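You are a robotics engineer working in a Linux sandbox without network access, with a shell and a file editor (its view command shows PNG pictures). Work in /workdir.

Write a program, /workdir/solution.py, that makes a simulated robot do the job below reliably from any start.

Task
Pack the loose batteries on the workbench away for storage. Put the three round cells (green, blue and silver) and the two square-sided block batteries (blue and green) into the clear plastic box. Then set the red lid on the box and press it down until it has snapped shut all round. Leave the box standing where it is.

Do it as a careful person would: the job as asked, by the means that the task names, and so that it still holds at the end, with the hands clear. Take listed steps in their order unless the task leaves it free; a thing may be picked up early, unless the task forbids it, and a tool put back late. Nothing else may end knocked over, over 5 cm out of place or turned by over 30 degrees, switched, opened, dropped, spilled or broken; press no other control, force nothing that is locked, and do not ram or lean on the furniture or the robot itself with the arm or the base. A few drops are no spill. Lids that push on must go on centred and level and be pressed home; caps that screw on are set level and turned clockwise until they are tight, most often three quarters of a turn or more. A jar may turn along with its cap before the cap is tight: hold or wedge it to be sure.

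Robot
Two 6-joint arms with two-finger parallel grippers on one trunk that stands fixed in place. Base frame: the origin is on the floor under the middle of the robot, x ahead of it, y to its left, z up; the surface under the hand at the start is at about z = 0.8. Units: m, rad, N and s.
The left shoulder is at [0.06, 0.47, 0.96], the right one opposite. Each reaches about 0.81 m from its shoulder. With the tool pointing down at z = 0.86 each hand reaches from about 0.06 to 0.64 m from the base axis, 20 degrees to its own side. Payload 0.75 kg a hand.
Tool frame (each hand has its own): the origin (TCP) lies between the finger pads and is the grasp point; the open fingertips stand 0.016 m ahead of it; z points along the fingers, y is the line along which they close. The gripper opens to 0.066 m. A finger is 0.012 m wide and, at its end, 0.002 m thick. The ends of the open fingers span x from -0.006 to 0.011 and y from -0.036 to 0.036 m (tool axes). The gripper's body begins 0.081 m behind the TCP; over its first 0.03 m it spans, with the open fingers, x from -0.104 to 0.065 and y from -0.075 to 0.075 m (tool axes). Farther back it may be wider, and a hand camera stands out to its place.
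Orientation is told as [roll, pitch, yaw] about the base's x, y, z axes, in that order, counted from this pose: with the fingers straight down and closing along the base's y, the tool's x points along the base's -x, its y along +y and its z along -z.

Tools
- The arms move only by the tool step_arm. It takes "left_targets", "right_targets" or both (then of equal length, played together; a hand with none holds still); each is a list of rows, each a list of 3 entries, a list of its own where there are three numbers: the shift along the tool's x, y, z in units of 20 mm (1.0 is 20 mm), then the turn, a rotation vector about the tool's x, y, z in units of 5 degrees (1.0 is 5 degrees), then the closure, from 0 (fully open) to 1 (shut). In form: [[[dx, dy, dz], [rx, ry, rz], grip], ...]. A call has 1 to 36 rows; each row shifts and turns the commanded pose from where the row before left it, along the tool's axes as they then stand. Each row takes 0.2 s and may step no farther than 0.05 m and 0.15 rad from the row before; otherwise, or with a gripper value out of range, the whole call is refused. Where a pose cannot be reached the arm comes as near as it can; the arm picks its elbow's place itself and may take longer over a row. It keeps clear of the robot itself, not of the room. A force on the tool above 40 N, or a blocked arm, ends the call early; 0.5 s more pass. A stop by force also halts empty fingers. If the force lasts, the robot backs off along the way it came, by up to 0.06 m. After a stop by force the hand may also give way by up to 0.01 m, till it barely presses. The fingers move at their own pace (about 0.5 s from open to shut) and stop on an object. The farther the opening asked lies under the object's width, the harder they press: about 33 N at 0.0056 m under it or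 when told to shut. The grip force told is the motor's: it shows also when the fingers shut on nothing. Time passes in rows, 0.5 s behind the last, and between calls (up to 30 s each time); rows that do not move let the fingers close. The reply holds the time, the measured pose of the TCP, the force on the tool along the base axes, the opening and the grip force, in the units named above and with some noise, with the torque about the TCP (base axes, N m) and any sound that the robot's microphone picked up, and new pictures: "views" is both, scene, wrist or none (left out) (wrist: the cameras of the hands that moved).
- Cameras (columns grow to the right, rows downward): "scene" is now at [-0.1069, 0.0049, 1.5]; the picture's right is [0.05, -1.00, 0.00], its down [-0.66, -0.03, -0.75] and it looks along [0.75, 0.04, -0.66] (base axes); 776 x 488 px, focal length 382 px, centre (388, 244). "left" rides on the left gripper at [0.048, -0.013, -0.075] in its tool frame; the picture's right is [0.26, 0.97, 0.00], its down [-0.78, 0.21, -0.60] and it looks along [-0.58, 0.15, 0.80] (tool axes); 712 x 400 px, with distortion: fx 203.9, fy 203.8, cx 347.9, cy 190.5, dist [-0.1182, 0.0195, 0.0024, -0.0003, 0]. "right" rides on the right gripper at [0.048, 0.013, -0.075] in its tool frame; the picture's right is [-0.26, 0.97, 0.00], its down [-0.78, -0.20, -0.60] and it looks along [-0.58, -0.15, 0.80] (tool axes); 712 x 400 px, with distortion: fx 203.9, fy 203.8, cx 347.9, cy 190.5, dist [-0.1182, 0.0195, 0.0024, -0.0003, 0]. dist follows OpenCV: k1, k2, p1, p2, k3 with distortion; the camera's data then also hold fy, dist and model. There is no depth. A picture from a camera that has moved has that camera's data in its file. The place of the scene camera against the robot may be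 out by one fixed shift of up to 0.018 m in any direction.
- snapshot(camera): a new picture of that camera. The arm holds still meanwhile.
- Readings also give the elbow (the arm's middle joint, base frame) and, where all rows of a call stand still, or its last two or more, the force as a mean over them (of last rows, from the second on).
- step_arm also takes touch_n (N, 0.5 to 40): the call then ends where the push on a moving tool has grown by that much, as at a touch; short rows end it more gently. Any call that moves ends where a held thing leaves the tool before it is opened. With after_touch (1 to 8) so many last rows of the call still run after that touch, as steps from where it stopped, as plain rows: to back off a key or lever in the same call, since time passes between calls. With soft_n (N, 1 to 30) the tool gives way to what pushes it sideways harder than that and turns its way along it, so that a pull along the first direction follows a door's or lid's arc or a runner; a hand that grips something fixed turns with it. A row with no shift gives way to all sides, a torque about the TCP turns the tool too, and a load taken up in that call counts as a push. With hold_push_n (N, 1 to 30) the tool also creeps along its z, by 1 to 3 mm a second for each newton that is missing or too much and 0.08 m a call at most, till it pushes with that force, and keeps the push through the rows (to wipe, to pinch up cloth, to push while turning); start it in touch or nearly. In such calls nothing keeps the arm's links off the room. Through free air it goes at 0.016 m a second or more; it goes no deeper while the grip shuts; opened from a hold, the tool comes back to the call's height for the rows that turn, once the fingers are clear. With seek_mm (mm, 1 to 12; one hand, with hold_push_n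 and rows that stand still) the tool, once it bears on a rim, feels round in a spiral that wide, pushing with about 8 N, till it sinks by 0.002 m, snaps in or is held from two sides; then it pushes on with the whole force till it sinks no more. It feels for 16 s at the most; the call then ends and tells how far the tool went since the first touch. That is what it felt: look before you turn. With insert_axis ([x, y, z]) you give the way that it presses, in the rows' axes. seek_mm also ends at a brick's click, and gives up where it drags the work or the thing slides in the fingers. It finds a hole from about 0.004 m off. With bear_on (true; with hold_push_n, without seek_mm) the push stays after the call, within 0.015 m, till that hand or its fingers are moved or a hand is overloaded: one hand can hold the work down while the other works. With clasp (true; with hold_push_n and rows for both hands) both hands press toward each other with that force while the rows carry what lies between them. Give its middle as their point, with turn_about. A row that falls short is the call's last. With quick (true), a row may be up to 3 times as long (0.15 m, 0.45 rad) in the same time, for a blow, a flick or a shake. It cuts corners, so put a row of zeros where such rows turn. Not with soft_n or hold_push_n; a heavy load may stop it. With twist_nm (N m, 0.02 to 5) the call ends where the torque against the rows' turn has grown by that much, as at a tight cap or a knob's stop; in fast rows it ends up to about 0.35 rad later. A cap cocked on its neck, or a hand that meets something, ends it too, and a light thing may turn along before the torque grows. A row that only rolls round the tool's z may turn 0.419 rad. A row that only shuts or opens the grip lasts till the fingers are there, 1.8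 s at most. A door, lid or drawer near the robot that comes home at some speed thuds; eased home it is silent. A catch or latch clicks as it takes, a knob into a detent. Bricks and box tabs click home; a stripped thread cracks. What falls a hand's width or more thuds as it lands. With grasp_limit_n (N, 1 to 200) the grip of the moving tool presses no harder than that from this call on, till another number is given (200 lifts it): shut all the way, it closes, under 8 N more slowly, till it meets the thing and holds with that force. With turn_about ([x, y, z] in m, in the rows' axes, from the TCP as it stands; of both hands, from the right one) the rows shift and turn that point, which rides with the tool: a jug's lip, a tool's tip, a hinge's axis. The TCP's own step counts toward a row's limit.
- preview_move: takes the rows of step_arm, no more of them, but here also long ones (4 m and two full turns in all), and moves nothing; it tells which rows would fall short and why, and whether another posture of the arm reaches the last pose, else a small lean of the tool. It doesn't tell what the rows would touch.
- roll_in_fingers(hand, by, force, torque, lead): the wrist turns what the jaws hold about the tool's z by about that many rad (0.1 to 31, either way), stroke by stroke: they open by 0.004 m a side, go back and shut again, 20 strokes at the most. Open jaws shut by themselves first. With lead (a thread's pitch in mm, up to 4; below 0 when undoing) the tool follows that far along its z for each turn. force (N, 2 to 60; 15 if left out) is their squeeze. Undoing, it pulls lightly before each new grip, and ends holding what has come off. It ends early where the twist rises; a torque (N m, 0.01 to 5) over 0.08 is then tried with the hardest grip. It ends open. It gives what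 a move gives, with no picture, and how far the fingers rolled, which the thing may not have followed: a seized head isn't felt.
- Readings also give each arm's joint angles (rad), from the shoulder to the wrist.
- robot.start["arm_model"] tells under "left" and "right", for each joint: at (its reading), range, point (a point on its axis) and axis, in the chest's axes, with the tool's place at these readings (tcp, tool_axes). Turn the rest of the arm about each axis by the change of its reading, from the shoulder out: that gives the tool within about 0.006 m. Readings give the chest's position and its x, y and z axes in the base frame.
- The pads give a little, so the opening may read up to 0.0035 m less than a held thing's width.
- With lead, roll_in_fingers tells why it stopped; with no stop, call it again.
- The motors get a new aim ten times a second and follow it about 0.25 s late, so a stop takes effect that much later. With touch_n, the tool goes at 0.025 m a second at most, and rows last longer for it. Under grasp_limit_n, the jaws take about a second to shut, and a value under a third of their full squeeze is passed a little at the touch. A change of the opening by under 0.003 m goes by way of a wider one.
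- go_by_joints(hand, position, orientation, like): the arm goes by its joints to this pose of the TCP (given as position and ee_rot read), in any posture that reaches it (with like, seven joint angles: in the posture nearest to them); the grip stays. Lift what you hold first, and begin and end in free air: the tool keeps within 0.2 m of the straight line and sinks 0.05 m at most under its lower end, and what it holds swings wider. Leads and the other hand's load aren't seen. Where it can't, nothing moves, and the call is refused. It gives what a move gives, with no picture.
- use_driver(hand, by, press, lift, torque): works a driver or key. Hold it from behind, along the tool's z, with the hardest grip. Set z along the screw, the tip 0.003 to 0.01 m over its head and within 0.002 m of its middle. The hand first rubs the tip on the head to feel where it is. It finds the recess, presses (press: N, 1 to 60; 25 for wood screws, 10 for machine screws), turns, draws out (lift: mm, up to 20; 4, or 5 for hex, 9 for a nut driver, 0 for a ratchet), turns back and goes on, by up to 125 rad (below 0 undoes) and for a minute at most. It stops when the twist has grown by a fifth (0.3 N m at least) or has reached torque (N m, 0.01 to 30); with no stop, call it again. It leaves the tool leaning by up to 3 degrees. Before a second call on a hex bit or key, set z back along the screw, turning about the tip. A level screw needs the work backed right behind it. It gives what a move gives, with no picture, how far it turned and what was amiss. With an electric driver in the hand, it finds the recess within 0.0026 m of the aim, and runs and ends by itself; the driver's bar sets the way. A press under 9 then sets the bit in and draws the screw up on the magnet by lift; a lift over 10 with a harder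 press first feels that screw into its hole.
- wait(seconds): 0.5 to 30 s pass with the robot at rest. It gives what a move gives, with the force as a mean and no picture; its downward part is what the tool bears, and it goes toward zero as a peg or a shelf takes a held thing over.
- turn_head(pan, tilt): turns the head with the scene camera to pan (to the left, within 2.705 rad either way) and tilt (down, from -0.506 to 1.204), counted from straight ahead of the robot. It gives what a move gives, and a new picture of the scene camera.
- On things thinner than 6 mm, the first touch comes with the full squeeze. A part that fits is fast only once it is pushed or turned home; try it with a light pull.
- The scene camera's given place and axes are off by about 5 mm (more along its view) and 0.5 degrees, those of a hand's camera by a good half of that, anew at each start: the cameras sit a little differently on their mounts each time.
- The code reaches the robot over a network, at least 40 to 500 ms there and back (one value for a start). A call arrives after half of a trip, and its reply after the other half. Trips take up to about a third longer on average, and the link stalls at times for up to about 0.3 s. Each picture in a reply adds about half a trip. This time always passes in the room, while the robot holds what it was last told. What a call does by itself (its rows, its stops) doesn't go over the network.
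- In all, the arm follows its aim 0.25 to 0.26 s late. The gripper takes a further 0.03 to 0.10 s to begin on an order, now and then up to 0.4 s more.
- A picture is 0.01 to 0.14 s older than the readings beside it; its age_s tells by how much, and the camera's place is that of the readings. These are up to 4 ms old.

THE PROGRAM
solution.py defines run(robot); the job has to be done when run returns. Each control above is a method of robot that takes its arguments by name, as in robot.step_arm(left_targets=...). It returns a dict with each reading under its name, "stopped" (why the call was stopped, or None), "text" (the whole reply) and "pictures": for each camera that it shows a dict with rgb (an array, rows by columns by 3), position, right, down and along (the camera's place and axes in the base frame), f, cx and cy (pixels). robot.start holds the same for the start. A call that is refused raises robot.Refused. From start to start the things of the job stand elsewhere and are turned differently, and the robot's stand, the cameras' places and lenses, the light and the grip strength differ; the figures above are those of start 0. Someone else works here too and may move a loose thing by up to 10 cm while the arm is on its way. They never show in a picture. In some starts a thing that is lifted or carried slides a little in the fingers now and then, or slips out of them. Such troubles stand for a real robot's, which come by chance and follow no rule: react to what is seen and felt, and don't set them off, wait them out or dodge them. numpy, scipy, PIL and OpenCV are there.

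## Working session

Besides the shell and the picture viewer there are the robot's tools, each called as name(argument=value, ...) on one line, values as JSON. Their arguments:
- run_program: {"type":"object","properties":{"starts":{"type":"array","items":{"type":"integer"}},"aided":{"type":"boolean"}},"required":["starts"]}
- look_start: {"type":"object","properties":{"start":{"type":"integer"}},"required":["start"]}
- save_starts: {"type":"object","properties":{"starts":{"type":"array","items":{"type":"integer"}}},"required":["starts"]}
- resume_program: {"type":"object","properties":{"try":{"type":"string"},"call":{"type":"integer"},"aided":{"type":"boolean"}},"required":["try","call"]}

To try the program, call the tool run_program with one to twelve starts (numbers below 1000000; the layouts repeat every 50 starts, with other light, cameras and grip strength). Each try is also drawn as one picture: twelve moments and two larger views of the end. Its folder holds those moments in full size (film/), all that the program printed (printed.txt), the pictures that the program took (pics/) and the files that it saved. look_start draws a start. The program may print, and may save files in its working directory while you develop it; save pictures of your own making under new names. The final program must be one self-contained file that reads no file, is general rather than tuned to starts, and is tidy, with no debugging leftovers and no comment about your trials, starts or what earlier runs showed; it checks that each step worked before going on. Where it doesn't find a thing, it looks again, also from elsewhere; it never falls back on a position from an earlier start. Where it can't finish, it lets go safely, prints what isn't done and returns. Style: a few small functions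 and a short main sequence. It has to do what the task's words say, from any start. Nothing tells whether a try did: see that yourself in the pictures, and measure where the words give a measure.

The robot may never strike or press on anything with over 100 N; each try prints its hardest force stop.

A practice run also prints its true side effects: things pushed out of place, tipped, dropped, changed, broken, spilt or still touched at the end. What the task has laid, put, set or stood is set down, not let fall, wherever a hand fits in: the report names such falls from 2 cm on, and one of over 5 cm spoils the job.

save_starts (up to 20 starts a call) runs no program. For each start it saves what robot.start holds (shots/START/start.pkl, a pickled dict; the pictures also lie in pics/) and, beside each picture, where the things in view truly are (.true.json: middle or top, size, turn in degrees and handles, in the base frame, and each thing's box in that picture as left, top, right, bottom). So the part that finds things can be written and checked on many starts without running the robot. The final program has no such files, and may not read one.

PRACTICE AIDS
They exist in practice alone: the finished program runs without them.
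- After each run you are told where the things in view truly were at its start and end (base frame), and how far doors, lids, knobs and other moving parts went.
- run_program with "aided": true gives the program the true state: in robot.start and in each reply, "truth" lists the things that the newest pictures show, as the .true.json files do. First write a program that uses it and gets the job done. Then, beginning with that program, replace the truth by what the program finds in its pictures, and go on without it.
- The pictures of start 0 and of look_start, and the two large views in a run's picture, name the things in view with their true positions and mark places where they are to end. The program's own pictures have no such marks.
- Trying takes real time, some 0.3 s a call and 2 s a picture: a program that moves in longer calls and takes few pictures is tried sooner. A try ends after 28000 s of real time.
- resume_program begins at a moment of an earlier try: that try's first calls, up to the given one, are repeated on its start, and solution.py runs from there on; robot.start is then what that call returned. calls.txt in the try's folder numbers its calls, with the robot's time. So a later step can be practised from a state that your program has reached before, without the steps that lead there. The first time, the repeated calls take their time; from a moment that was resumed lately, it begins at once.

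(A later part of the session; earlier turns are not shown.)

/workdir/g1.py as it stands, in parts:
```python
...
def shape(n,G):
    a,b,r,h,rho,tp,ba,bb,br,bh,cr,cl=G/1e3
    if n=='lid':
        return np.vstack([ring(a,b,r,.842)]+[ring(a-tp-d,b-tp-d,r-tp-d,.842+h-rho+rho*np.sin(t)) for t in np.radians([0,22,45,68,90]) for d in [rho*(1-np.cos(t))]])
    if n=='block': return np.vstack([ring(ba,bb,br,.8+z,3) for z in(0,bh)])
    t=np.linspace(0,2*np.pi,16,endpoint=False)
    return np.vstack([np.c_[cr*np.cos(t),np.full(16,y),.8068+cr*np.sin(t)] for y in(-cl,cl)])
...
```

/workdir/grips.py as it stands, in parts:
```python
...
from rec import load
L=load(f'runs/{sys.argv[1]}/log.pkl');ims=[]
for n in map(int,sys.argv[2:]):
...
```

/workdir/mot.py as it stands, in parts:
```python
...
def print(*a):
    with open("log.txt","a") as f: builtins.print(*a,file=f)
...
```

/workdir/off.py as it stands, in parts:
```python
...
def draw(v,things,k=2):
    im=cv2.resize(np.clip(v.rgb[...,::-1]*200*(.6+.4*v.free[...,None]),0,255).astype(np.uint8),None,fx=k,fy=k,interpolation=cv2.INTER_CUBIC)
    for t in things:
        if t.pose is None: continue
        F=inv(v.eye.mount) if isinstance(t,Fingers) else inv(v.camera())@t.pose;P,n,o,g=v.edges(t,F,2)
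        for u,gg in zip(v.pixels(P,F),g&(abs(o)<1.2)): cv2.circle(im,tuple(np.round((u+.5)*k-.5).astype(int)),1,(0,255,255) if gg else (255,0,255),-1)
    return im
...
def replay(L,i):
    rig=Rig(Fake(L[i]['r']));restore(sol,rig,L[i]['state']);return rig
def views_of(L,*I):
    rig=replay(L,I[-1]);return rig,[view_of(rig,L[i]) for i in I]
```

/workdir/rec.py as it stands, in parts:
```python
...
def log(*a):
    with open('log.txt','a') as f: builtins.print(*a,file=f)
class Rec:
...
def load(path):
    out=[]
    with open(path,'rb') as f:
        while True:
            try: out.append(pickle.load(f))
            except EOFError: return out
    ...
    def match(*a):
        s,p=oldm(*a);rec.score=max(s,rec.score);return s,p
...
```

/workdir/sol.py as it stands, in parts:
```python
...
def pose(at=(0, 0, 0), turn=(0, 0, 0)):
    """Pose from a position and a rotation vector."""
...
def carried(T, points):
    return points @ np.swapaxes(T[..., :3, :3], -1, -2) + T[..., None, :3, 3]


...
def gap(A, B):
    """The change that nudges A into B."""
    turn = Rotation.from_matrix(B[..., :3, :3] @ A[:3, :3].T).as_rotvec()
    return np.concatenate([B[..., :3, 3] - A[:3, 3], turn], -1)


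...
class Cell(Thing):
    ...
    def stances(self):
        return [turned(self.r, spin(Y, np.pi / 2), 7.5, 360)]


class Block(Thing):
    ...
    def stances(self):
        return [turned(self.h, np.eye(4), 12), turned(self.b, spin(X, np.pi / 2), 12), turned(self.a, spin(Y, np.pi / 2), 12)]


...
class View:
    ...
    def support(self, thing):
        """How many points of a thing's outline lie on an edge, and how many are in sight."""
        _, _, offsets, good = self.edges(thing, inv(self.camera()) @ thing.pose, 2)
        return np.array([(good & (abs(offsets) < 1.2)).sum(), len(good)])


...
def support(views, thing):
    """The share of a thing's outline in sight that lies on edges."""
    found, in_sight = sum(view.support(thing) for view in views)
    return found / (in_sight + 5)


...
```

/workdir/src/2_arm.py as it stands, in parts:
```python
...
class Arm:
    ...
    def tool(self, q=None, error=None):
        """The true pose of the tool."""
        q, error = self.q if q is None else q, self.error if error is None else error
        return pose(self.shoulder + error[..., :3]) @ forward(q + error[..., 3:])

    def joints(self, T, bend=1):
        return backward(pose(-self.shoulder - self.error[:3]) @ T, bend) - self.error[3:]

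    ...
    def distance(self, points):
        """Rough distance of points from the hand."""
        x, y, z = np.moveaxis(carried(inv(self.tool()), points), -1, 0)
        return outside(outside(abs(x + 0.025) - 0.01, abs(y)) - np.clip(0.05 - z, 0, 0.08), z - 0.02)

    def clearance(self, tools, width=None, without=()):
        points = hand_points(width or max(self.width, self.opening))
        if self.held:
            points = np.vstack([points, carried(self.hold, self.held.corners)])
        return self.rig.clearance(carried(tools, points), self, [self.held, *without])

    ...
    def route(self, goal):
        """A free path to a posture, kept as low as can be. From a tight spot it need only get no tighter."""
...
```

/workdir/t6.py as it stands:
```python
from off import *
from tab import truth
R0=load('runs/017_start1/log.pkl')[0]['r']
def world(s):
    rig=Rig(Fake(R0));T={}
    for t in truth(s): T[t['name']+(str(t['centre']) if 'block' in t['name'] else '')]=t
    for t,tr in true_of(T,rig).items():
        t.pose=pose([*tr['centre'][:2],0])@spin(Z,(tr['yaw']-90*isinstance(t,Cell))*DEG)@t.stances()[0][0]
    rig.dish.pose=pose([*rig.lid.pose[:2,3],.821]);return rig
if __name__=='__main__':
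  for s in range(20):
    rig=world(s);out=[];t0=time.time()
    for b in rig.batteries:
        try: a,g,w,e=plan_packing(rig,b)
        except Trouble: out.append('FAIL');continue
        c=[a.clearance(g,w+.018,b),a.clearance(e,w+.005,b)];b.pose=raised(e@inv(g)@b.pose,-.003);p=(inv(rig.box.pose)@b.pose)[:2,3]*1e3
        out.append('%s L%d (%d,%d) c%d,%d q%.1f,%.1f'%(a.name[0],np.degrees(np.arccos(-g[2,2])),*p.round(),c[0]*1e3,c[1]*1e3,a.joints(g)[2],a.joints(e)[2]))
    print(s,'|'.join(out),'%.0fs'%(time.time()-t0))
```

View /workdir/v/m.png

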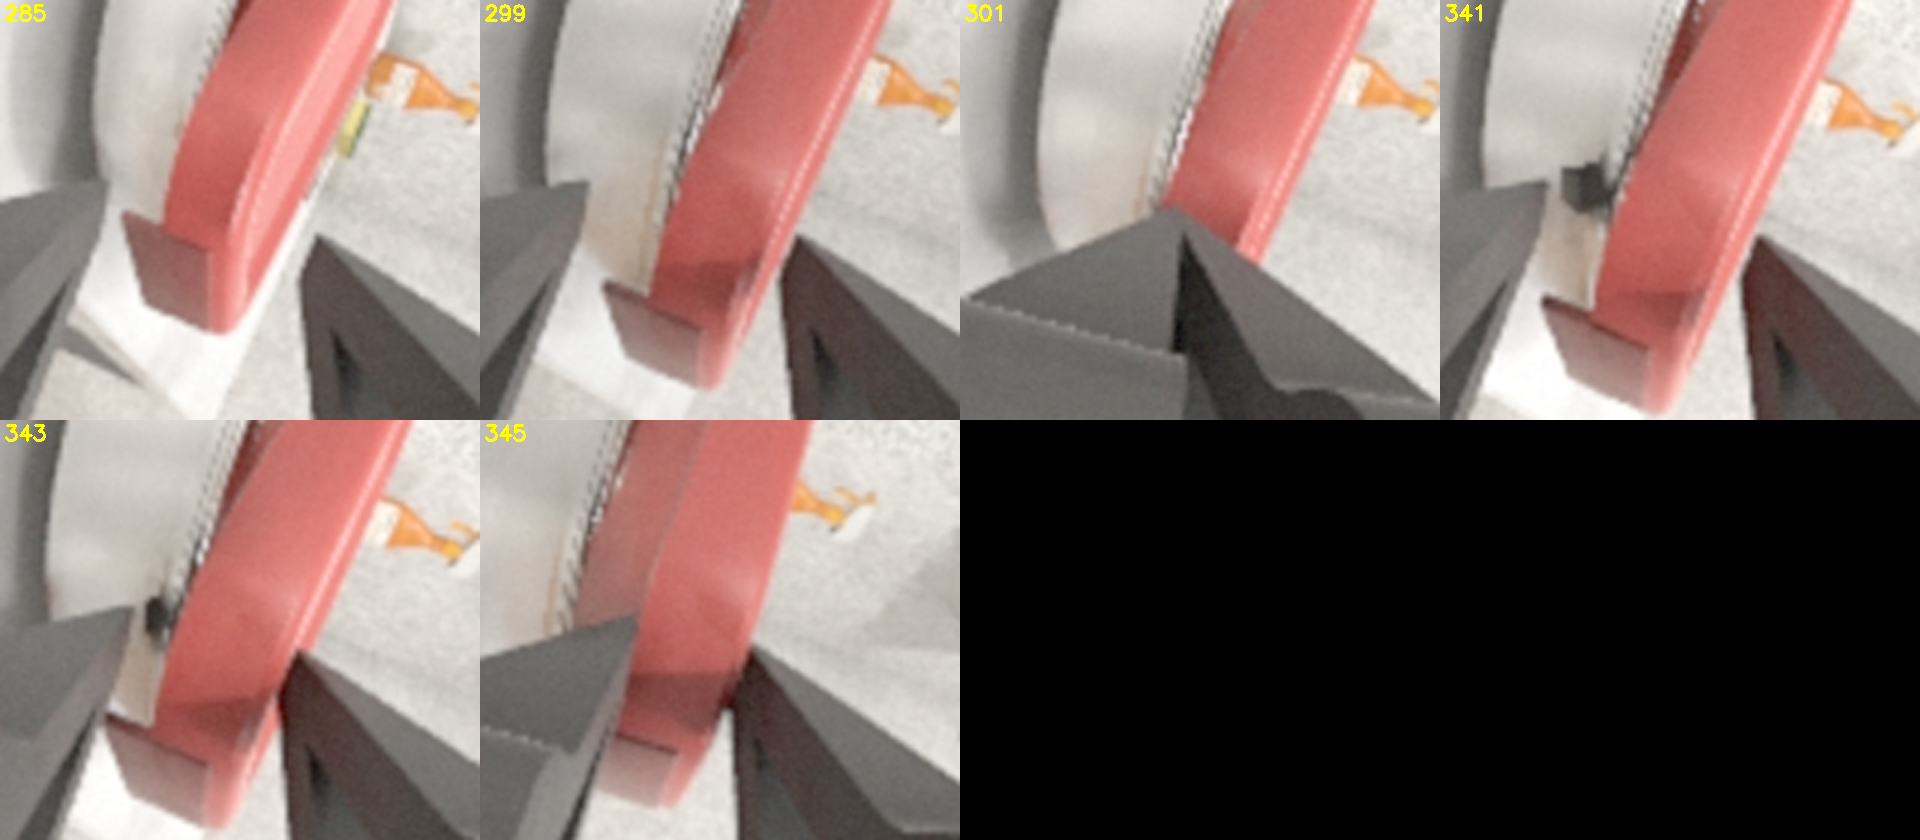

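```bash
cd /workdir && cat > mont.py <<'E'
import sys,cv2,numpy as np,pickle
want=list(map(int,sys.argv[2:]));ims=[]
with open(f'runs/{sys.argv[1]}/log.pkl','rb') as f:
    while True:
        try: l=pickle.load(f)
        except EOFError: break
        if l['n']>max(want): break
        if l['n'] in want:
            i=np.ascontiguousarray(l['pic']['rgb'][...,::-1]);i=cv2.resize(i,(776,488 if i.shape[1]==776 else 436));i=np.pad(i,((0,488-i.shape[0]),(0,0),(0,0)))
            cv2.putText(i,f"{l['n']} {l['cam']}",(4,20),0,.7,(0,255,255),2);ims.append(i)
if len(ims)%2: ims.append(0*ims[0])
cv2.imwrite('v/m.png',np.vstack([np.hstack(ims[i:i+2]) for i in range(0,len(ims),2)]))
E
python3 mont.py 049_start204 172 174 185 187 && echo ok
```

```text
ok
```

View /workdir/v/m.png

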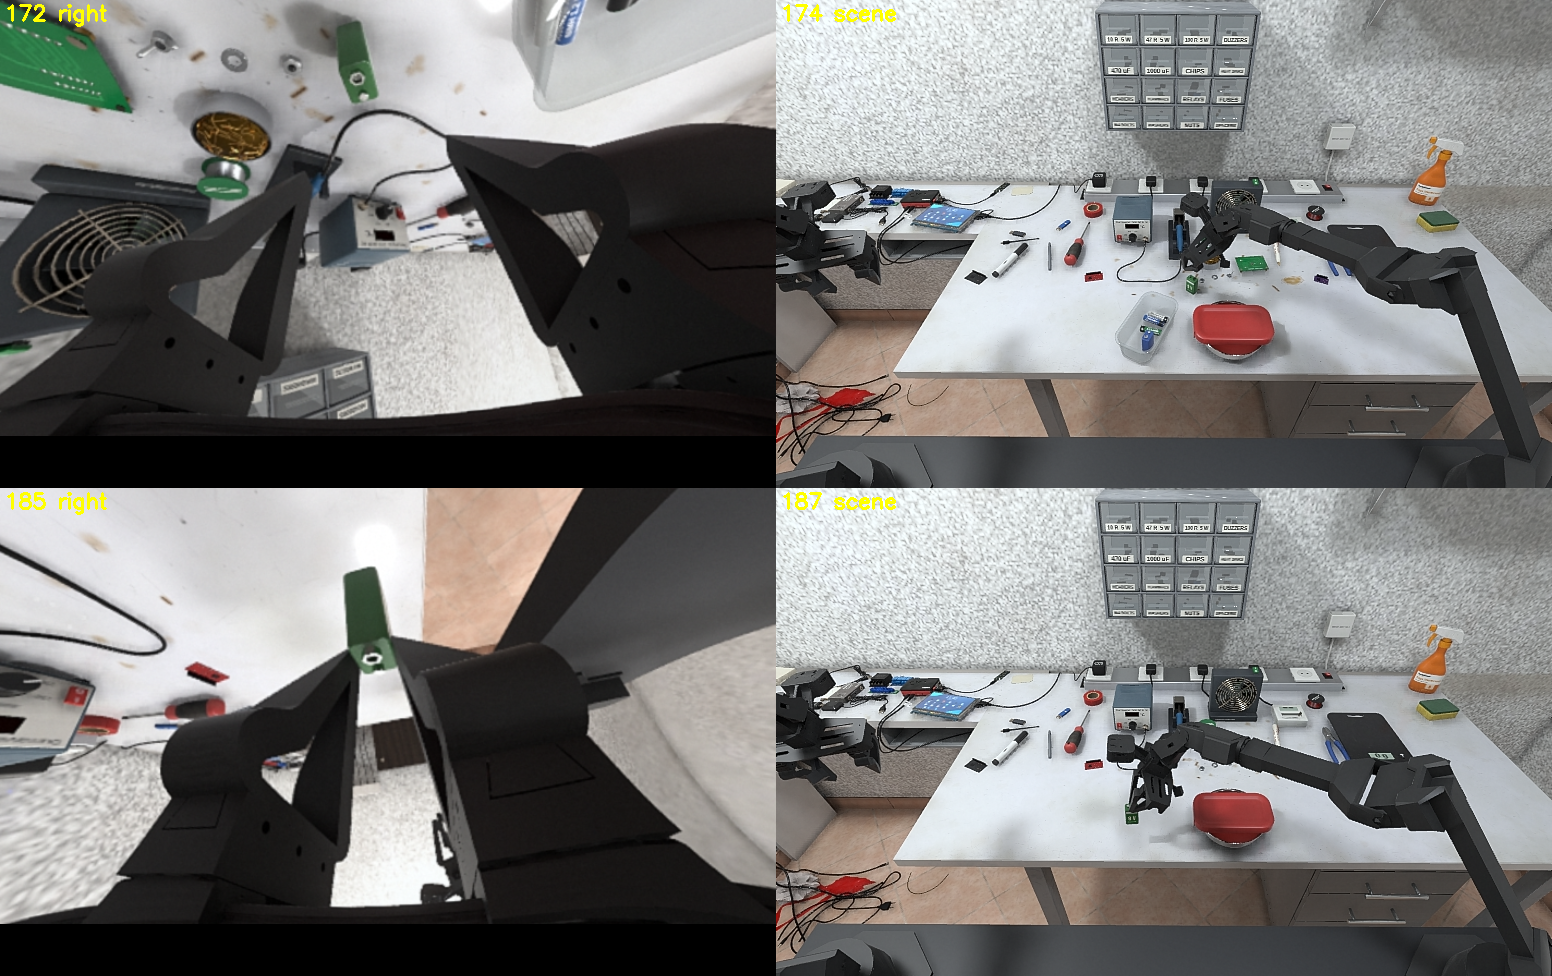

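```bash
cd /workdir && cat off.py; cat > t30.py <<'E'
import sys,pickle,numpy as np,sol
from rec import *
from off import *
E
sed -n 1,40p t20.py
```

```text
from sol import *
import sol,sys,glob,time
from rec import load
np.set_printoptions(precision=2,suppress=True,linewidth=200)
class Fake:
    def __init__(s,r): s.start=r
def true_of(T,rig):
    bl=sorted([t for k,t in T.items() if 'block' in k],key=lambda t:-t['centre'][1])
    return dict(zip([rig.lid,rig.box,*rig.batteries],[T['lid'],T['clear spares box'],T['silver rechargeable cell'],T['blue rechargeable cell'],T['green rechargeable cell'],*bl]))
def yaw(t):
    v=t.pose[:3,2] if isinstance(t,Cell) else t.pose[:3,0]
    return np.degrees(np.arctan2(v[1],v[0]))+(90 if isinstance(t,Cell) else 0)
def err(t,tr): return np.r_[(t.pose[:3,3]-tr['centre'])*1e3,(yaw(t)-tr['yaw']+90)%180-90].round(1)
def view_of(rig,l):
    for a in rig.arms: a.read(l['r'],True)
    if l['cam']=='scene' and getattr(rig,'head',None) is None: rig.head=Head(l['pic'])
    e=rig.head if l['cam']=='scene' else getattr(rig,l['cam'])
    return View(e,l['pic'],rig.left.blinds(e)+rig.right.blinds(e))
def draw(v,things,k=2):
    im=cv2.resize(np.clip(v.rgb[...,::-1]*200*(.6+.4*v.free[...,None]),0,255).astype(np.uint8),None,fx=k,fy=k,interpolation=cv2.INTER_CUBIC)
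    for t in things:
        if t.pose is None: continue
        F=inv(v.eye.mount) if isinstance(t,Fingers) else inv(v.camera())@t.pose;P,n,o,g=v.edges(t,F,2)
        for u,gg in zip(v.pixels(P,F),g&(abs(o)<1.2)): cv2.circle(im,tuple(np.round((u+.5)*k-.5).astype(int)),1,(0,255,255) if gg else (255,0,255),-1)
    return im
from rec import restore
def replay(L,i):
    rig=Rig(Fake(L[i]['r']));restore(sol,rig,L[i]['state']);return rig
def views_of(L,*I):
    rig=replay(L,I[-1]);return rig,[view_of(rig,L[i]) for i in I]
from t6 import *
import os
def plan_cost(rig,battery):
    tools, widths, gc = grasps(battery);places, pc = berths(rig, battery, battery.pose);options=[]
    for arm in rig.arms:
        q = arm.joints(tools);costs = gc + strain(q) + 0.1 * strain(arm.joints(raised(tools, HOVER)))
        options += [(cost + squeeze(arm.clearance(tool, width + 0.018, [battery,*rig.arms]), 6 * MM), arm, tool, width) for cost, tool, width in zip(costs, tools, widths) if cost < np.inf]
    best,plan=100,None;options.sort(key=lambda o:o[0])
    for cost, arm, tool, width in options:
        more, place = best_berth(arm, battery, width, places @ inv(battery.pose) @ tool, pc, best - cost)
        if place is not None: best,plan=cost+more,(arm.name[0],round(cost,1),round(more,1))
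    return best,plan,[(n,round(min([o[0] for o in options if o[1].name[0]==n],default=99),1)) for n in 'lr']
def sample(seed):
    rng=np.random.default_rng(seed);s=seed%20;rig=world(s)
    for a in rig.arms: a.q=np.array([0.2*a.side,-.5,2.1,0,1.2,0])
    k=rng.integers(5);b=rig.batteries[k];far=np.sign(rig.box.pose[:3,0]@(rig.box.pose[:3,3]-rig.left.shoulder))
    for o,x in zip(rig.batteries[:k],(50,30,10,-45)):
        o.pose=rig.box.pose@pose([far*x*MM,0,(.011 if isinstance(o,Cell) else .026)-.03])@(spin(X,np.pi/2) if isinstance(o,Cell) else np.eye(4))
    p=b.pose
    while True:
        a=rng.uniform(0,7);b.pose=pose(rng.uniform(.05,.1)*np.array([np.cos(a),np.sin(a),0]))@p
        body=carried(b.pose,b.corners);L=rig.lid.pose[0,3]
        if min(t.distance(body).min() for t in rig.known() if t is not b)>.012 and not rig.box.spans(b) and L-.1<b.pose[0,3]<L+.2: return s,rig,b
if __name__=='__main__':
  for seed in range(int(sys.argv[1]),int(sys.argv[2])):
    s,rig,b=sample(seed);t0=time.time();c,p,g=plan_cost(rig,b)
    print('%5.1f'%c,seed,s,b.name,b.pose[:2,3],'box',rig.box.pose[:2,3],p,g,'%.0fs'%(time.time()-t0),flush=True)
```

```bash
cd /workdir && cat >> rec.py <<'E'
def upto(run,n):
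    out=[]
    with open(f'/workdir/runs/{run}/log.pkl','rb') as f:
        while True:
            try: l=pickle.load(f)
            except EOFError: break
            if l['n']>n: break
            out=out[-12:]+[l]
    return out
E
cat > t30.py <<'E'
from off import *
from rec import upto
np.set_printoptions(precision=4)
L=upto('049_start204',185);rig=replay(L,-1);arm=rig.right
goal=arm.q.copy();print(arm.held.name,arm.tool()[:3,3])
arm.q=np.array([0.64,0.77,1.13,0.19,0.72,-0.23]);T=arm.tool();T[:3,3]=[0.5583,-0.0707,0.8691];arm.q=arm.joints(T)
p=arm.route(goal)
for q in [arm.q,*p]:
    T=arm.tool(q);c=carried(T@arm.hold,arm.held.corners);print(T[:3,3],'clr %.4f'%arm.clearance(T),'blockbottom %.4f'%c[:,2].min(),'box dist %.4f'%rig.box.distance(c).min())
print('fine')
P=[arm.q,*p]
for a,b in zip(P,P[1:]):
    print([round(float(arm.clearance(arm.tool(q))),3) for q in np.linspace(a,b,6)])
E
python3 t30.py
```

```text
green block [0.3786 0.0662 0.9223]
[ 0.5583 -0.0707  0.8691] clr 0.0357 blockbottom 0.8297 box dist 0.0856
[ 0.5579 -0.07    0.8842] clr 0.0509 blockbottom 0.8449 box dist 0.0848
[ 0.5574 -0.0693  0.8994] clr 0.0661 blockbottom 0.8601 box dist 0.0840
[ 0.557  -0.0686  0.9145] clr 0.0813 blockbottom 0.8753 box dist 0.0847
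[ 0.5312 -0.0418  0.9147] clr 0.0502 blockbottom 0.8752 box dist 0.0502
[ 0.5038 -0.0166  0.9147] clr 0.0197 blockbottom 0.8752 box dist 0.0197
[0.4747 0.007  0.9147] clr 0.0162 blockbottom 0.8751 box dist 0.0162
[0.4442 0.0286 0.9145] clr 0.0261 blockbottom 0.8750 box dist 0.0261
[0.4123 0.0482 0.9142] clr 0.0227 blockbottom 0.8747 box dist 0.0227
[0.3786 0.0662 0.9223] clr 0.0276 blockbottom 0.8830 box dist 0.0276
fine
[0.036, 0.039, 0.042, 0.045, 0.048, 0.051]
[0.051, 0.054, 0.057, 0.06, 0.063, 0.066]
[0.066, 0.069, 0.072, 0.075, 0.078, 0.081]
[0.081, 0.078, 0.071, 0.064, 0.057, 0.05]
[0.05, 0.043, 0.037, 0.031, 0.025, 0.02]
[0.02, 0.016, 0.015, 0.016, 0.015, 0.016]
[0.016, 0.018, 0.023, 0.028, 0.027, 0.026]
[0.026, 0.025, 0.024, 0.024, 0.023, 0.023]
[0.023, 0.023, 0.024, 0.025, 0.026, 0.028]
```

```bash
cd /workdir && awk '{ if (($1=="mv"||$1=="loc"||$1=="PRINT"||$1=="!") && $2>=160 && $2<=275) print }' runs/049_start152/log.txt | cut -c1-190
```

```text
    mv 160 l [0.3767 0.0527 0.9248] e [-0.3 -0.3 -0.3] [ 0.  -0.   0.1] q [-0.87  0.44  1.43 -0.16  1.01  0.3 ] F [0.0, -1.4, -3.0] w 0.0224 t 318.8
    mv 161 l [0.3796 0.0259 0.95  ] e [-0.6  0.7  2.4] [-0.  -0.2  0. ] q [-0.99  0.65  0.97  0.1   1.45 -0.12] F [-3.2, 3.4, -2.7] w 0.0661 t 321.6
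  loc 165 pic 41 clear box True 0.51 [0.3939 0.0132 0.8298] yaw 111.9 tilt 0.0 ERR [ 1.9  2.2 -0.2] -0.1 tt 0 ['220/302', '142/271'] 2.3s
  loc 165 pic 41 silver cell True 0.43 [ 0.4132 -0.0316  0.8068] yaw -57.9 tilt 90.0 ERR [ 2.2  7.4 -4.2] 16.1 tt 90 ['32/65', '9/17'] 0.6s
  loc 165 pic 41 blue cell True 0.38 [ 0.4105 -0.0192  0.8068] yaw 111.5 tilt 90.0 ERR [ 2.5  1.8 -4.2] -2.5 tt 90 ['41/66', '6/17'] 0.3s
  loc 165 pic 41 green cell True 0.40 [ 0.3979 -0.0029  0.8068] yaw 112.7 tilt 90.0 ERR [ 2.9  1.1 -4.2] -0.3 tt 90 ['47/68', '6/17'] 0.3s
  loc 165 pic 41 blue block True 0.59 [0.3784 0.0534 0.8219] yaw 112.0 tilt 0.0 ERR [ 3.4  2.4 -6.1] 1.0 tt 0 ['40/64', '11/19'] 0.2s
    mv 166 l [0.3274 0.5306 1.0549] e [-0.3  1.  -1.2] [-0.1  0.2  0. ] q [ 0.21 -0.5   2.1  -0.    1.2   0.01] F [2.4, 2.1, -3.0] w 0.0661 t 332.9
    mv 167 r [ 0.5225 -0.0277  0.9163] e [-1.   0.4  1.4] [-0.1 -0.   0. ] q [ 0.66  0.81  0.89  0.44  1.03 -0.91] F [-3.4, -2.8, -1.3] w 0.0661 t 339.3
  loc 171 pic 43 green block True 0.65 [ 0.526  -0.0227  0.8219] yaw 172.4 tilt 0.0 ERR [ 4.   2.3 -2.1] 0.4 tt 0 ['55/95', '13/13'] 0.2s
    mv 172 r [ 0.5247 -0.0284  0.9123] e [-0.6 -0.7 -2.6] [-0.2  0.2  0.2] q [ 0.65  0.82  0.87  0.45  1.04 -0.92] F [-0.1, 0.5, -1.5] w 0.0431 t 343.6
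    mv 173 r [ 0.5246 -0.0281  0.8631] e [-0.7 -0.4 -1.9] [-0.2  0.4 -0.2] q [ 0.65  0.87  0.95  0.48  0.93 -0.98] F [-8.9, -6.8, -1.8] w 0.0431 t 345.6
    mv 174 r [ 0.5262 -0.0272  0.8646] e [ 0.9  0.5 -0.3] [ 0.1 -0.1 -0.2] q [ 0.65  0.87  0.95  0.48  0.92 -0.98] F [13.3, 9.6, -0.2] w 0.0431 t 346.9
    mv 175 r [ 0.5253 -0.0282  0.8389] e [-0.  -0.6 -1. ] [-0.3 -0.1 -0. ] q [ 0.65  0.9   0.98  0.5   0.87 -1.01] F [-2.5, -0.9, -3.5] w 0.0431 t 348.5
    mv 176 r [ 0.5254 -0.0291  0.8376] e [ 0.1 -0.9 -1.3] [-0.2 -0.  -0. ] q [ 0.65  0.9   0.98  0.5   0.87 -1.01] F [0.1, 0.6, 0.6] w 0.026 t 351.0
    mv 177 r [ 0.525  -0.0293  0.8377] e [-0.4 -0.2  0.1] [0.  0.1 0. ] q [ 0.65  0.9   0.98  0.5   0.87 -1.01] F [-6.4, -3.5, 0.5] w 0.0255 t 352.6
    mv 178 r [ 0.5266 -0.0277  0.8688] e [ 1.3 -0.  -1.2] [-0.3 -0.2 -0.1] q [ 0.65  0.87  0.94  0.47  0.93 -0.97] F [8.1, 4.1, -1.6] w 0.0255 t 354.4
    mv 179 r [0.3904 0.0219 0.9196] e [ 0.1  0.  -1.1] [-0.1 -0.1 -0. ] q [ 0.83  0.71  1.06  0.54  1.13 -1.27] F [13.8, 14.2, 0.7] w 0.0255 t 357.0
  loc 183 pic 45 clear box False 0.16 [0.3939 0.0132 0.8298] yaw 111.9 tilt 0.0 ERR [ 1.9  2.2 -0.2] -0.1 tt 0 ['15/213', '148/270'] 1.4s
    mv 184 r [ 0.3236 -0.5208  1.0476] e [ 0.8  0.5 -0.8] [-0.1  0.2  0.3] q [-0.2 -0.5  2.1 -0.   1.2 -0. ] F [5.2, -1.4, 3.2] w 0.0255 t 367.1
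    mv 185 l [0.3616 0.1021 0.9276] e [-0.7 -1.5  1.6] [-0.1 -0.  -0.2] q [-0.67  0.21  1.93 -0.9   0.66 -1.29] F [-2.5, 1.4, -0.4] w 0.0661 t 371.8
    mv 188 l [0.3663 0.0339 0.9539] e [-0.6 -0.  -0.7] [0.2 0.1 0.3] q [-1.    0.59  1.06  0.1   1.43 -0.14] F [-1.3, 2.5, -2.7] w 0.0661 t 379.4
    mv 191 l [0.3276 0.5298 1.0576] e [-0.   0.3  1.5] [-0.   0.3 -0.1] q [ 0.2  -0.5   2.09 -0.    1.21  0.01] F [6.3, 2.2, 3.5] w 0.0661 t 386.6
  loc 193 pic 48 clear box True 0.53 [0.3938 0.0132 0.8298] yaw 112.1 tilt 0.0 ERR [ 1.8  2.2 -0.2] 0.1 tt 0 ['221/334', '214/302', '188/344'] 3.9s
    mv 194 r [0.3902 0.019  0.9186] e [-0.  -2.8 -2.1] [-0.1  0.1 -0.2] q [ 0.83  0.7   1.07  0.55  1.13 -1.28] F [-4.1, -5.1, -4.6] w 0.0255 t 396.4
  loc 198 pic 50 clear box False 0.14 [0.3938 0.0132 0.8298] yaw 112.1 tilt 0.0 ERR [ 1.8  2.2 -0.2] 0.1 tt 0 ['12/209', '149/270'] 1.4s
    mv 199 r [ 0.3244 -0.5198  1.05  ] e [1.6 1.5 1.7] [-0.2 -0.3  0.1] q [-0.19 -0.5   2.1  -0.01  1.2   0.01] F [3.5, -0.5, -0.9] w 0.0255 t 406.5
    mv 200 l [0.3635 0.1029 0.927 ] e [ 1.3 -0.8  1. ] [ 0.1 -0.1 -0.1] q [-0.67  0.21  1.92 -0.9   0.66 -1.29] F [4.2, -1.8, -0.2] w 0.0661 t 411.2
    mv 203 l [0.3659 0.0344 0.9546] e [-0.9  0.4 -0. ] [-0.   0.3  0.3] q [-1.    0.59  1.06  0.1   1.42 -0.14] F [1.8, -2.8, 0.0] w 0.0661 t 418.9
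    mv 206 l [0.3283 0.5284 1.055 ] e [ 0.6 -1.2 -1.2] [ 0.  -0.1 -0.3] q [ 0.2  -0.5   2.1   0.    1.19 -0.  ] F [2.7, 1.2, -2.2] w 0.0661 t 426.2
  loc 208 pic 53 clear box True 0.52 [0.3938 0.0134 0.8298] yaw 112.1 tilt 0.0 ERR [ 1.8  2.4 -0.2] 0.1 tt 0 ['236/337', '217/302', '182/344'] 2.7s
    mv 209 r [0.3888 0.0205 0.9187] e [-1.4 -1.5 -2. ] [-0.3  0.3  0. ] q [ 0.83  0.71  1.06  0.54  1.14 -1.28] F [0.4, 2.5, -2.8] w 0.0255 t 436.2
  loc 213 pic 55 clear box False 0.12 [0.3938 0.0134 0.8298] yaw 112.1 tilt 0.0 ERR [ 1.8  2.4 -0.2] 0.1 tt 0 ['12/210', '149/269'] 3.7s
    mv 214 r [ 0.3223 -0.5213  1.0482] e [-0.5 -0.  -0.2] [ 0.   0.1 -0.2] q [-0.2  -0.5   2.1  -0.    1.2   0.01] F [-1.6, 0.1, -7.1] w 0.0255 t 447.0
    mv 215 l [0.363  0.1047 0.9277] e [0.8 0.9 1.7] [ 0.1 -0.3 -0. ] q [-0.67  0.2   1.93 -0.9   0.66 -1.29] F [-1.0, 2.1, -0.3] w 0.0661 t 451.7
    mv 218 l [0.3659 0.0342 0.9528] e [-0.9  0.1 -1.8] [0.2 0.1 0.1] q [-1.    0.59  1.07  0.1   1.42 -0.14] F [5.7, -7.9, 1.7] w 0.0661 t 459.5
    mv 221 l [0.3286 0.5291 1.0554] e [ 1.  -0.5 -0.7] [-0.2  0.1 -0. ] q [ 0.2 -0.5  2.1 -0.   1.2  0. ] F [5.3, 0.1, 0.2] w 0.0661 t 466.7
  loc 223 pic 58 clear box True 0.53 [0.3939 0.0133 0.8298] yaw 112.1 tilt 0.0 ERR [ 1.9  2.3 -0.2] 0.1 tt 0 ['240/338', '217/301', '192/344'] 7.8s
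    mv 224 r [0.3899 0.0229 0.9195] e [-0.4  1.  -1.2] [0.  0.1 0.1] q [ 0.83  0.71  1.05  0.54  1.14 -1.27] F [0.3, 0.2, -3.1] w 0.0255 t 477.3
  loc 228 pic 60 clear box False 0.14 [0.3939 0.0133 0.8298] yaw 112.1 tilt 0.0 ERR [ 1.9  2.3 -0.2] 0.1 tt 0 ['12/210', '152/270'] 2.1s
    mv 229 r [ 0.3223 -0.5211  1.0487] e [-0.5  0.2  0.4] [-0.2  0.1  0.4] q [-0.2  -0.5   2.1  -0.    1.2  -0.01] F [-2.5, 1.1, -5.9] w 0.0255 t 487.9
    mv 230 l [0.3631 0.1028 0.9252] e [ 0.7 -0.9 -0.8] [-0.  -0.3 -0.1] q [-0.67  0.21  1.93 -0.9   0.65 -1.28] F [4.9, -1.7, 0.0] w 0.0661 t 492.6
    mv 233 l [0.367  0.0341 0.954 ] e [ 0.1  0.1 -0.6] [0.  0.  0.1] q [-1.    0.59  1.06  0.1   1.42 -0.14] F [9.5, -14.3, 4.8] w 0.0661 t 500.3
    mv 236 l [0.3268 0.5288 1.0554] e [-0.8 -0.8 -0.8] [-0.2  0.1 -0.1] q [ 0.2 -0.5  2.1 -0.   1.2  0. ] F [0.4, -1.9, -3.4] w 0.0661 t 507.5
  loc 238 pic 63 clear box True 0.53 [0.3938 0.0134 0.8298] yaw 112.2 tilt 0.0 ERR [ 1.8  2.4 -0.2] 0.2 tt 0 ['210/335', '218/301', '186/344'] 7.4s
    mv 239 r [0.3915 0.0222 0.9209] e [1.3 0.2 0.2] [-0.   0.1 -0.3] q [ 0.83  0.71  1.04  0.54  1.14 -1.27] F [13.3, 13.9, 0.6] w 0.0255 t 518.1
  loc 243 pic 65 clear box False 0.14 [0.3938 0.0134 0.8298] yaw 112.2 tilt 0.0 ERR [ 1.8  2.4 -0.2] 0.2 tt 0 ['14/214', '151/273'] 3.8s
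    mv 244 r [ 0.3234 -0.5227  1.0486] e [ 0.6 -1.5  0.2] [ 0.1  0.1 -0.2] q [-0.21 -0.5   2.1   0.    1.2  -0.  ] F [3.5, -1.1, -3.7] w 0.0255 t 528.9
    mv 245 l [0.3628 0.1024 0.9273] e [ 0.6 -1.4  1.3] [-0.  -0.3 -0. ] q [-0.67  0.21  1.93 -0.9   0.65 -1.29] F [-0.3, 0.6, -1.8] w 0.0661 t 533.6
    mv 248 l [0.3668 0.0354 0.955 ] e [0.  1.3 0.4] [0.2 0.1 0.2] q [-1.    0.59  1.06  0.1   1.43 -0.14] F [-5.4, 8.7, -5.4] w 0.0661 t 541.5
    mv 251 l [0.3275 0.529  1.0545] e [-0.1 -0.6 -1.6] [-0.1  0.2 -0.1] q [ 0.2 -0.5  2.1 -0.   1.2  0. ] F [6.5, 0.7, 3.4] w 0.0661 t 548.7
  loc 253 pic 68 clear box True 0.52 [0.3939 0.0133 0.8298] yaw 112.1 tilt 0.0 ERR [ 1.9  2.3 -0.2] 0.1 tt 0 ['223/337', '212/300', '192/344'] 2.8s
PRINT 253 pack: no way to set the green block down in the box
    mv 254 r [ 0.3239 -0.5224  1.0801] e [ 0.4 -0.   0.5] [-0.  -0.1 -0. ] q [-0.21 -0.49  1.99  0.    1.3  -0.01] F [-1.3, 2.7, -5.7] w 0.0255 t 554.6
    mv 255 r [ 0.5239 -0.0312  0.9125] e [-1.  -1.9 -0.2] [0.  0.3 0.1] q [ 0.65  0.81  0.89  0.45  1.04 -0.92] F [-11.5, -7.8, -5.3] w 0.0255 t 561.1
    mv 256 r [ 0.5252 -0.0305  0.8964] e [ 0.3 -1.2 -6.3] [-0.4  0.2 -0.1] q [ 0.65  0.83  0.9   0.45  1.01 -0.93] F [10.5, 8.3, -1.6] w 0.0255 t 562.5
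    mv 257 r [ 0.5256 -0.0302  0.905 ] e [ 0.6 -0.9  2.3] [ 0.1 -0.2  0.1] q [ 0.65  0.82  0.9   0.45  1.01 -0.93] F [14.6, 12.2, 1.8] w 0.0255 t 563.8
    mv 258 r [ 0.5249 -0.0296  0.9042] e [-0.1 -0.3  1.5] [-0.1 -0.1  0.3] q [ 0.65  0.83  0.89  0.45  1.02 -0.93] F [-16.6, -11.1, -4.5] w 0.0255 t 565.1
    mv 259 r [ 0.5248 -0.03    0.8508] e [-0.2 -0.7 -1.9] [-0.2  0.3  0.3] q [ 0.65  0.88  0.96  0.49  0.91 -1.  ] F [1.0, 1.8, -2.7] w 0.0255 t 567.4
    mv 260 r [ 0.5248 -0.0303  0.8373] e [-0.1 -1.  -0.4] [-0.1  0.1 -0.3] q [ 0.65  0.89  0.99  0.49  0.87 -1.01] F [3.4, 1.3, -1.9] w 0.0255 t 568.8
    mv 261 r [ 0.525  -0.0304  0.8375] e [ 0.2 -0.1  0.2] [-0.  -0.1  0.1] q [ 0.65  0.89  0.99  0.49  0.87 -1.01] F [13.0, 10.4, -1.6] w 0.0434 t 570.8
    mv 262 r [ 0.5254 -0.0314  0.9166] e [ 0.4 -1.   4.1] [ 0.1 -0.4 -0.1] q [ 0.65  0.81  0.89  0.44  1.03 -0.91] F [-15.2, -10.9, -5.2] w 0.0434 t 573.5
    mv 263 r [ 0.3213 -0.5205  1.0474] e [-1.5  0.8 -0.9] [-0.  -0.  -0.2] q [-0.2  -0.51  2.11 -0.    1.2   0.01] F [-0.7, -1.2, -4.9] w 0.0434 t 580.0
    mv 265 l [0.5398 0.1017 0.8982] e [-0.5  1.7  0.6] [ 0.2 -0.4 -0.1] q [-0.37  0.94  0.88 -1.04  1.36 -0.94] F [2.6, -0.5, -1.7] w 0.0661 t 587.7
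    mv 268 l [0.4728 0.0171 0.9419] e [ 1.3  0.1 -1. ] [-0.1 -0.1  0.1] q [-0.89  0.71  0.94  0.21  1.14  0.31] F [7.0, -8.0, 1.7] w 0.0661 t 594.5
    mv 271 l [0.3274 0.5299 1.0567] e [-0.3  0.3  0.6] [-0.2 -0.2  0.1] q [ 0.2 -0.5  2.1 -0.   1.2  0. ] F [4.1, 1.3, 2.7] w 0.0661 t 601.9
    mv 272 r [ 0.4477 -0.0384  0.9329] e [-0.7 -1.5  0.9] [ 0.5  0.1 -0.3] q [ 1.    0.49  1.45 -0.67  0.73 -1.45] F [-3.4, -5.2, -2.6] w 0.0661 t 608.0
```

```bash
cd /workdir && cat > t31.py <<'E'
from off import *
from rec import upto
L=upto('049_start152',183);rig,V=views_of(L,-2,-1)
ims=[draw(v,[rig.box,rig.lid,*rig.batteries]) for v in V]
rig2,V2=views_of(L,-4,-3)
cv2.imwrite('v/m.png',np.vstack([ims[0],draw(V2[0],[rig2.box,rig2.lid,*rig2.batteries])]))
for vs in (V,V[:1],V[1:]):
    s,p=match(vs,rig.box,rig.box.stances()[0],rig.box.pose[:3,3],0.15);print(s,gap(rig.box.pose,p)*1e3,support(vs,rig.box))
E
python3 t31.py
```

```text
0.15691708 [ 1.5  0.  -0.  -0.   0.   1. ] 0.33401639344262296
0.21904026 [ 0.  6. -0. -0.  0.  1.] 0.06880733944954129
0.29266948 [-1.5  0.  -0.  -0.   0.   1. ] 0.5381818181818182
```

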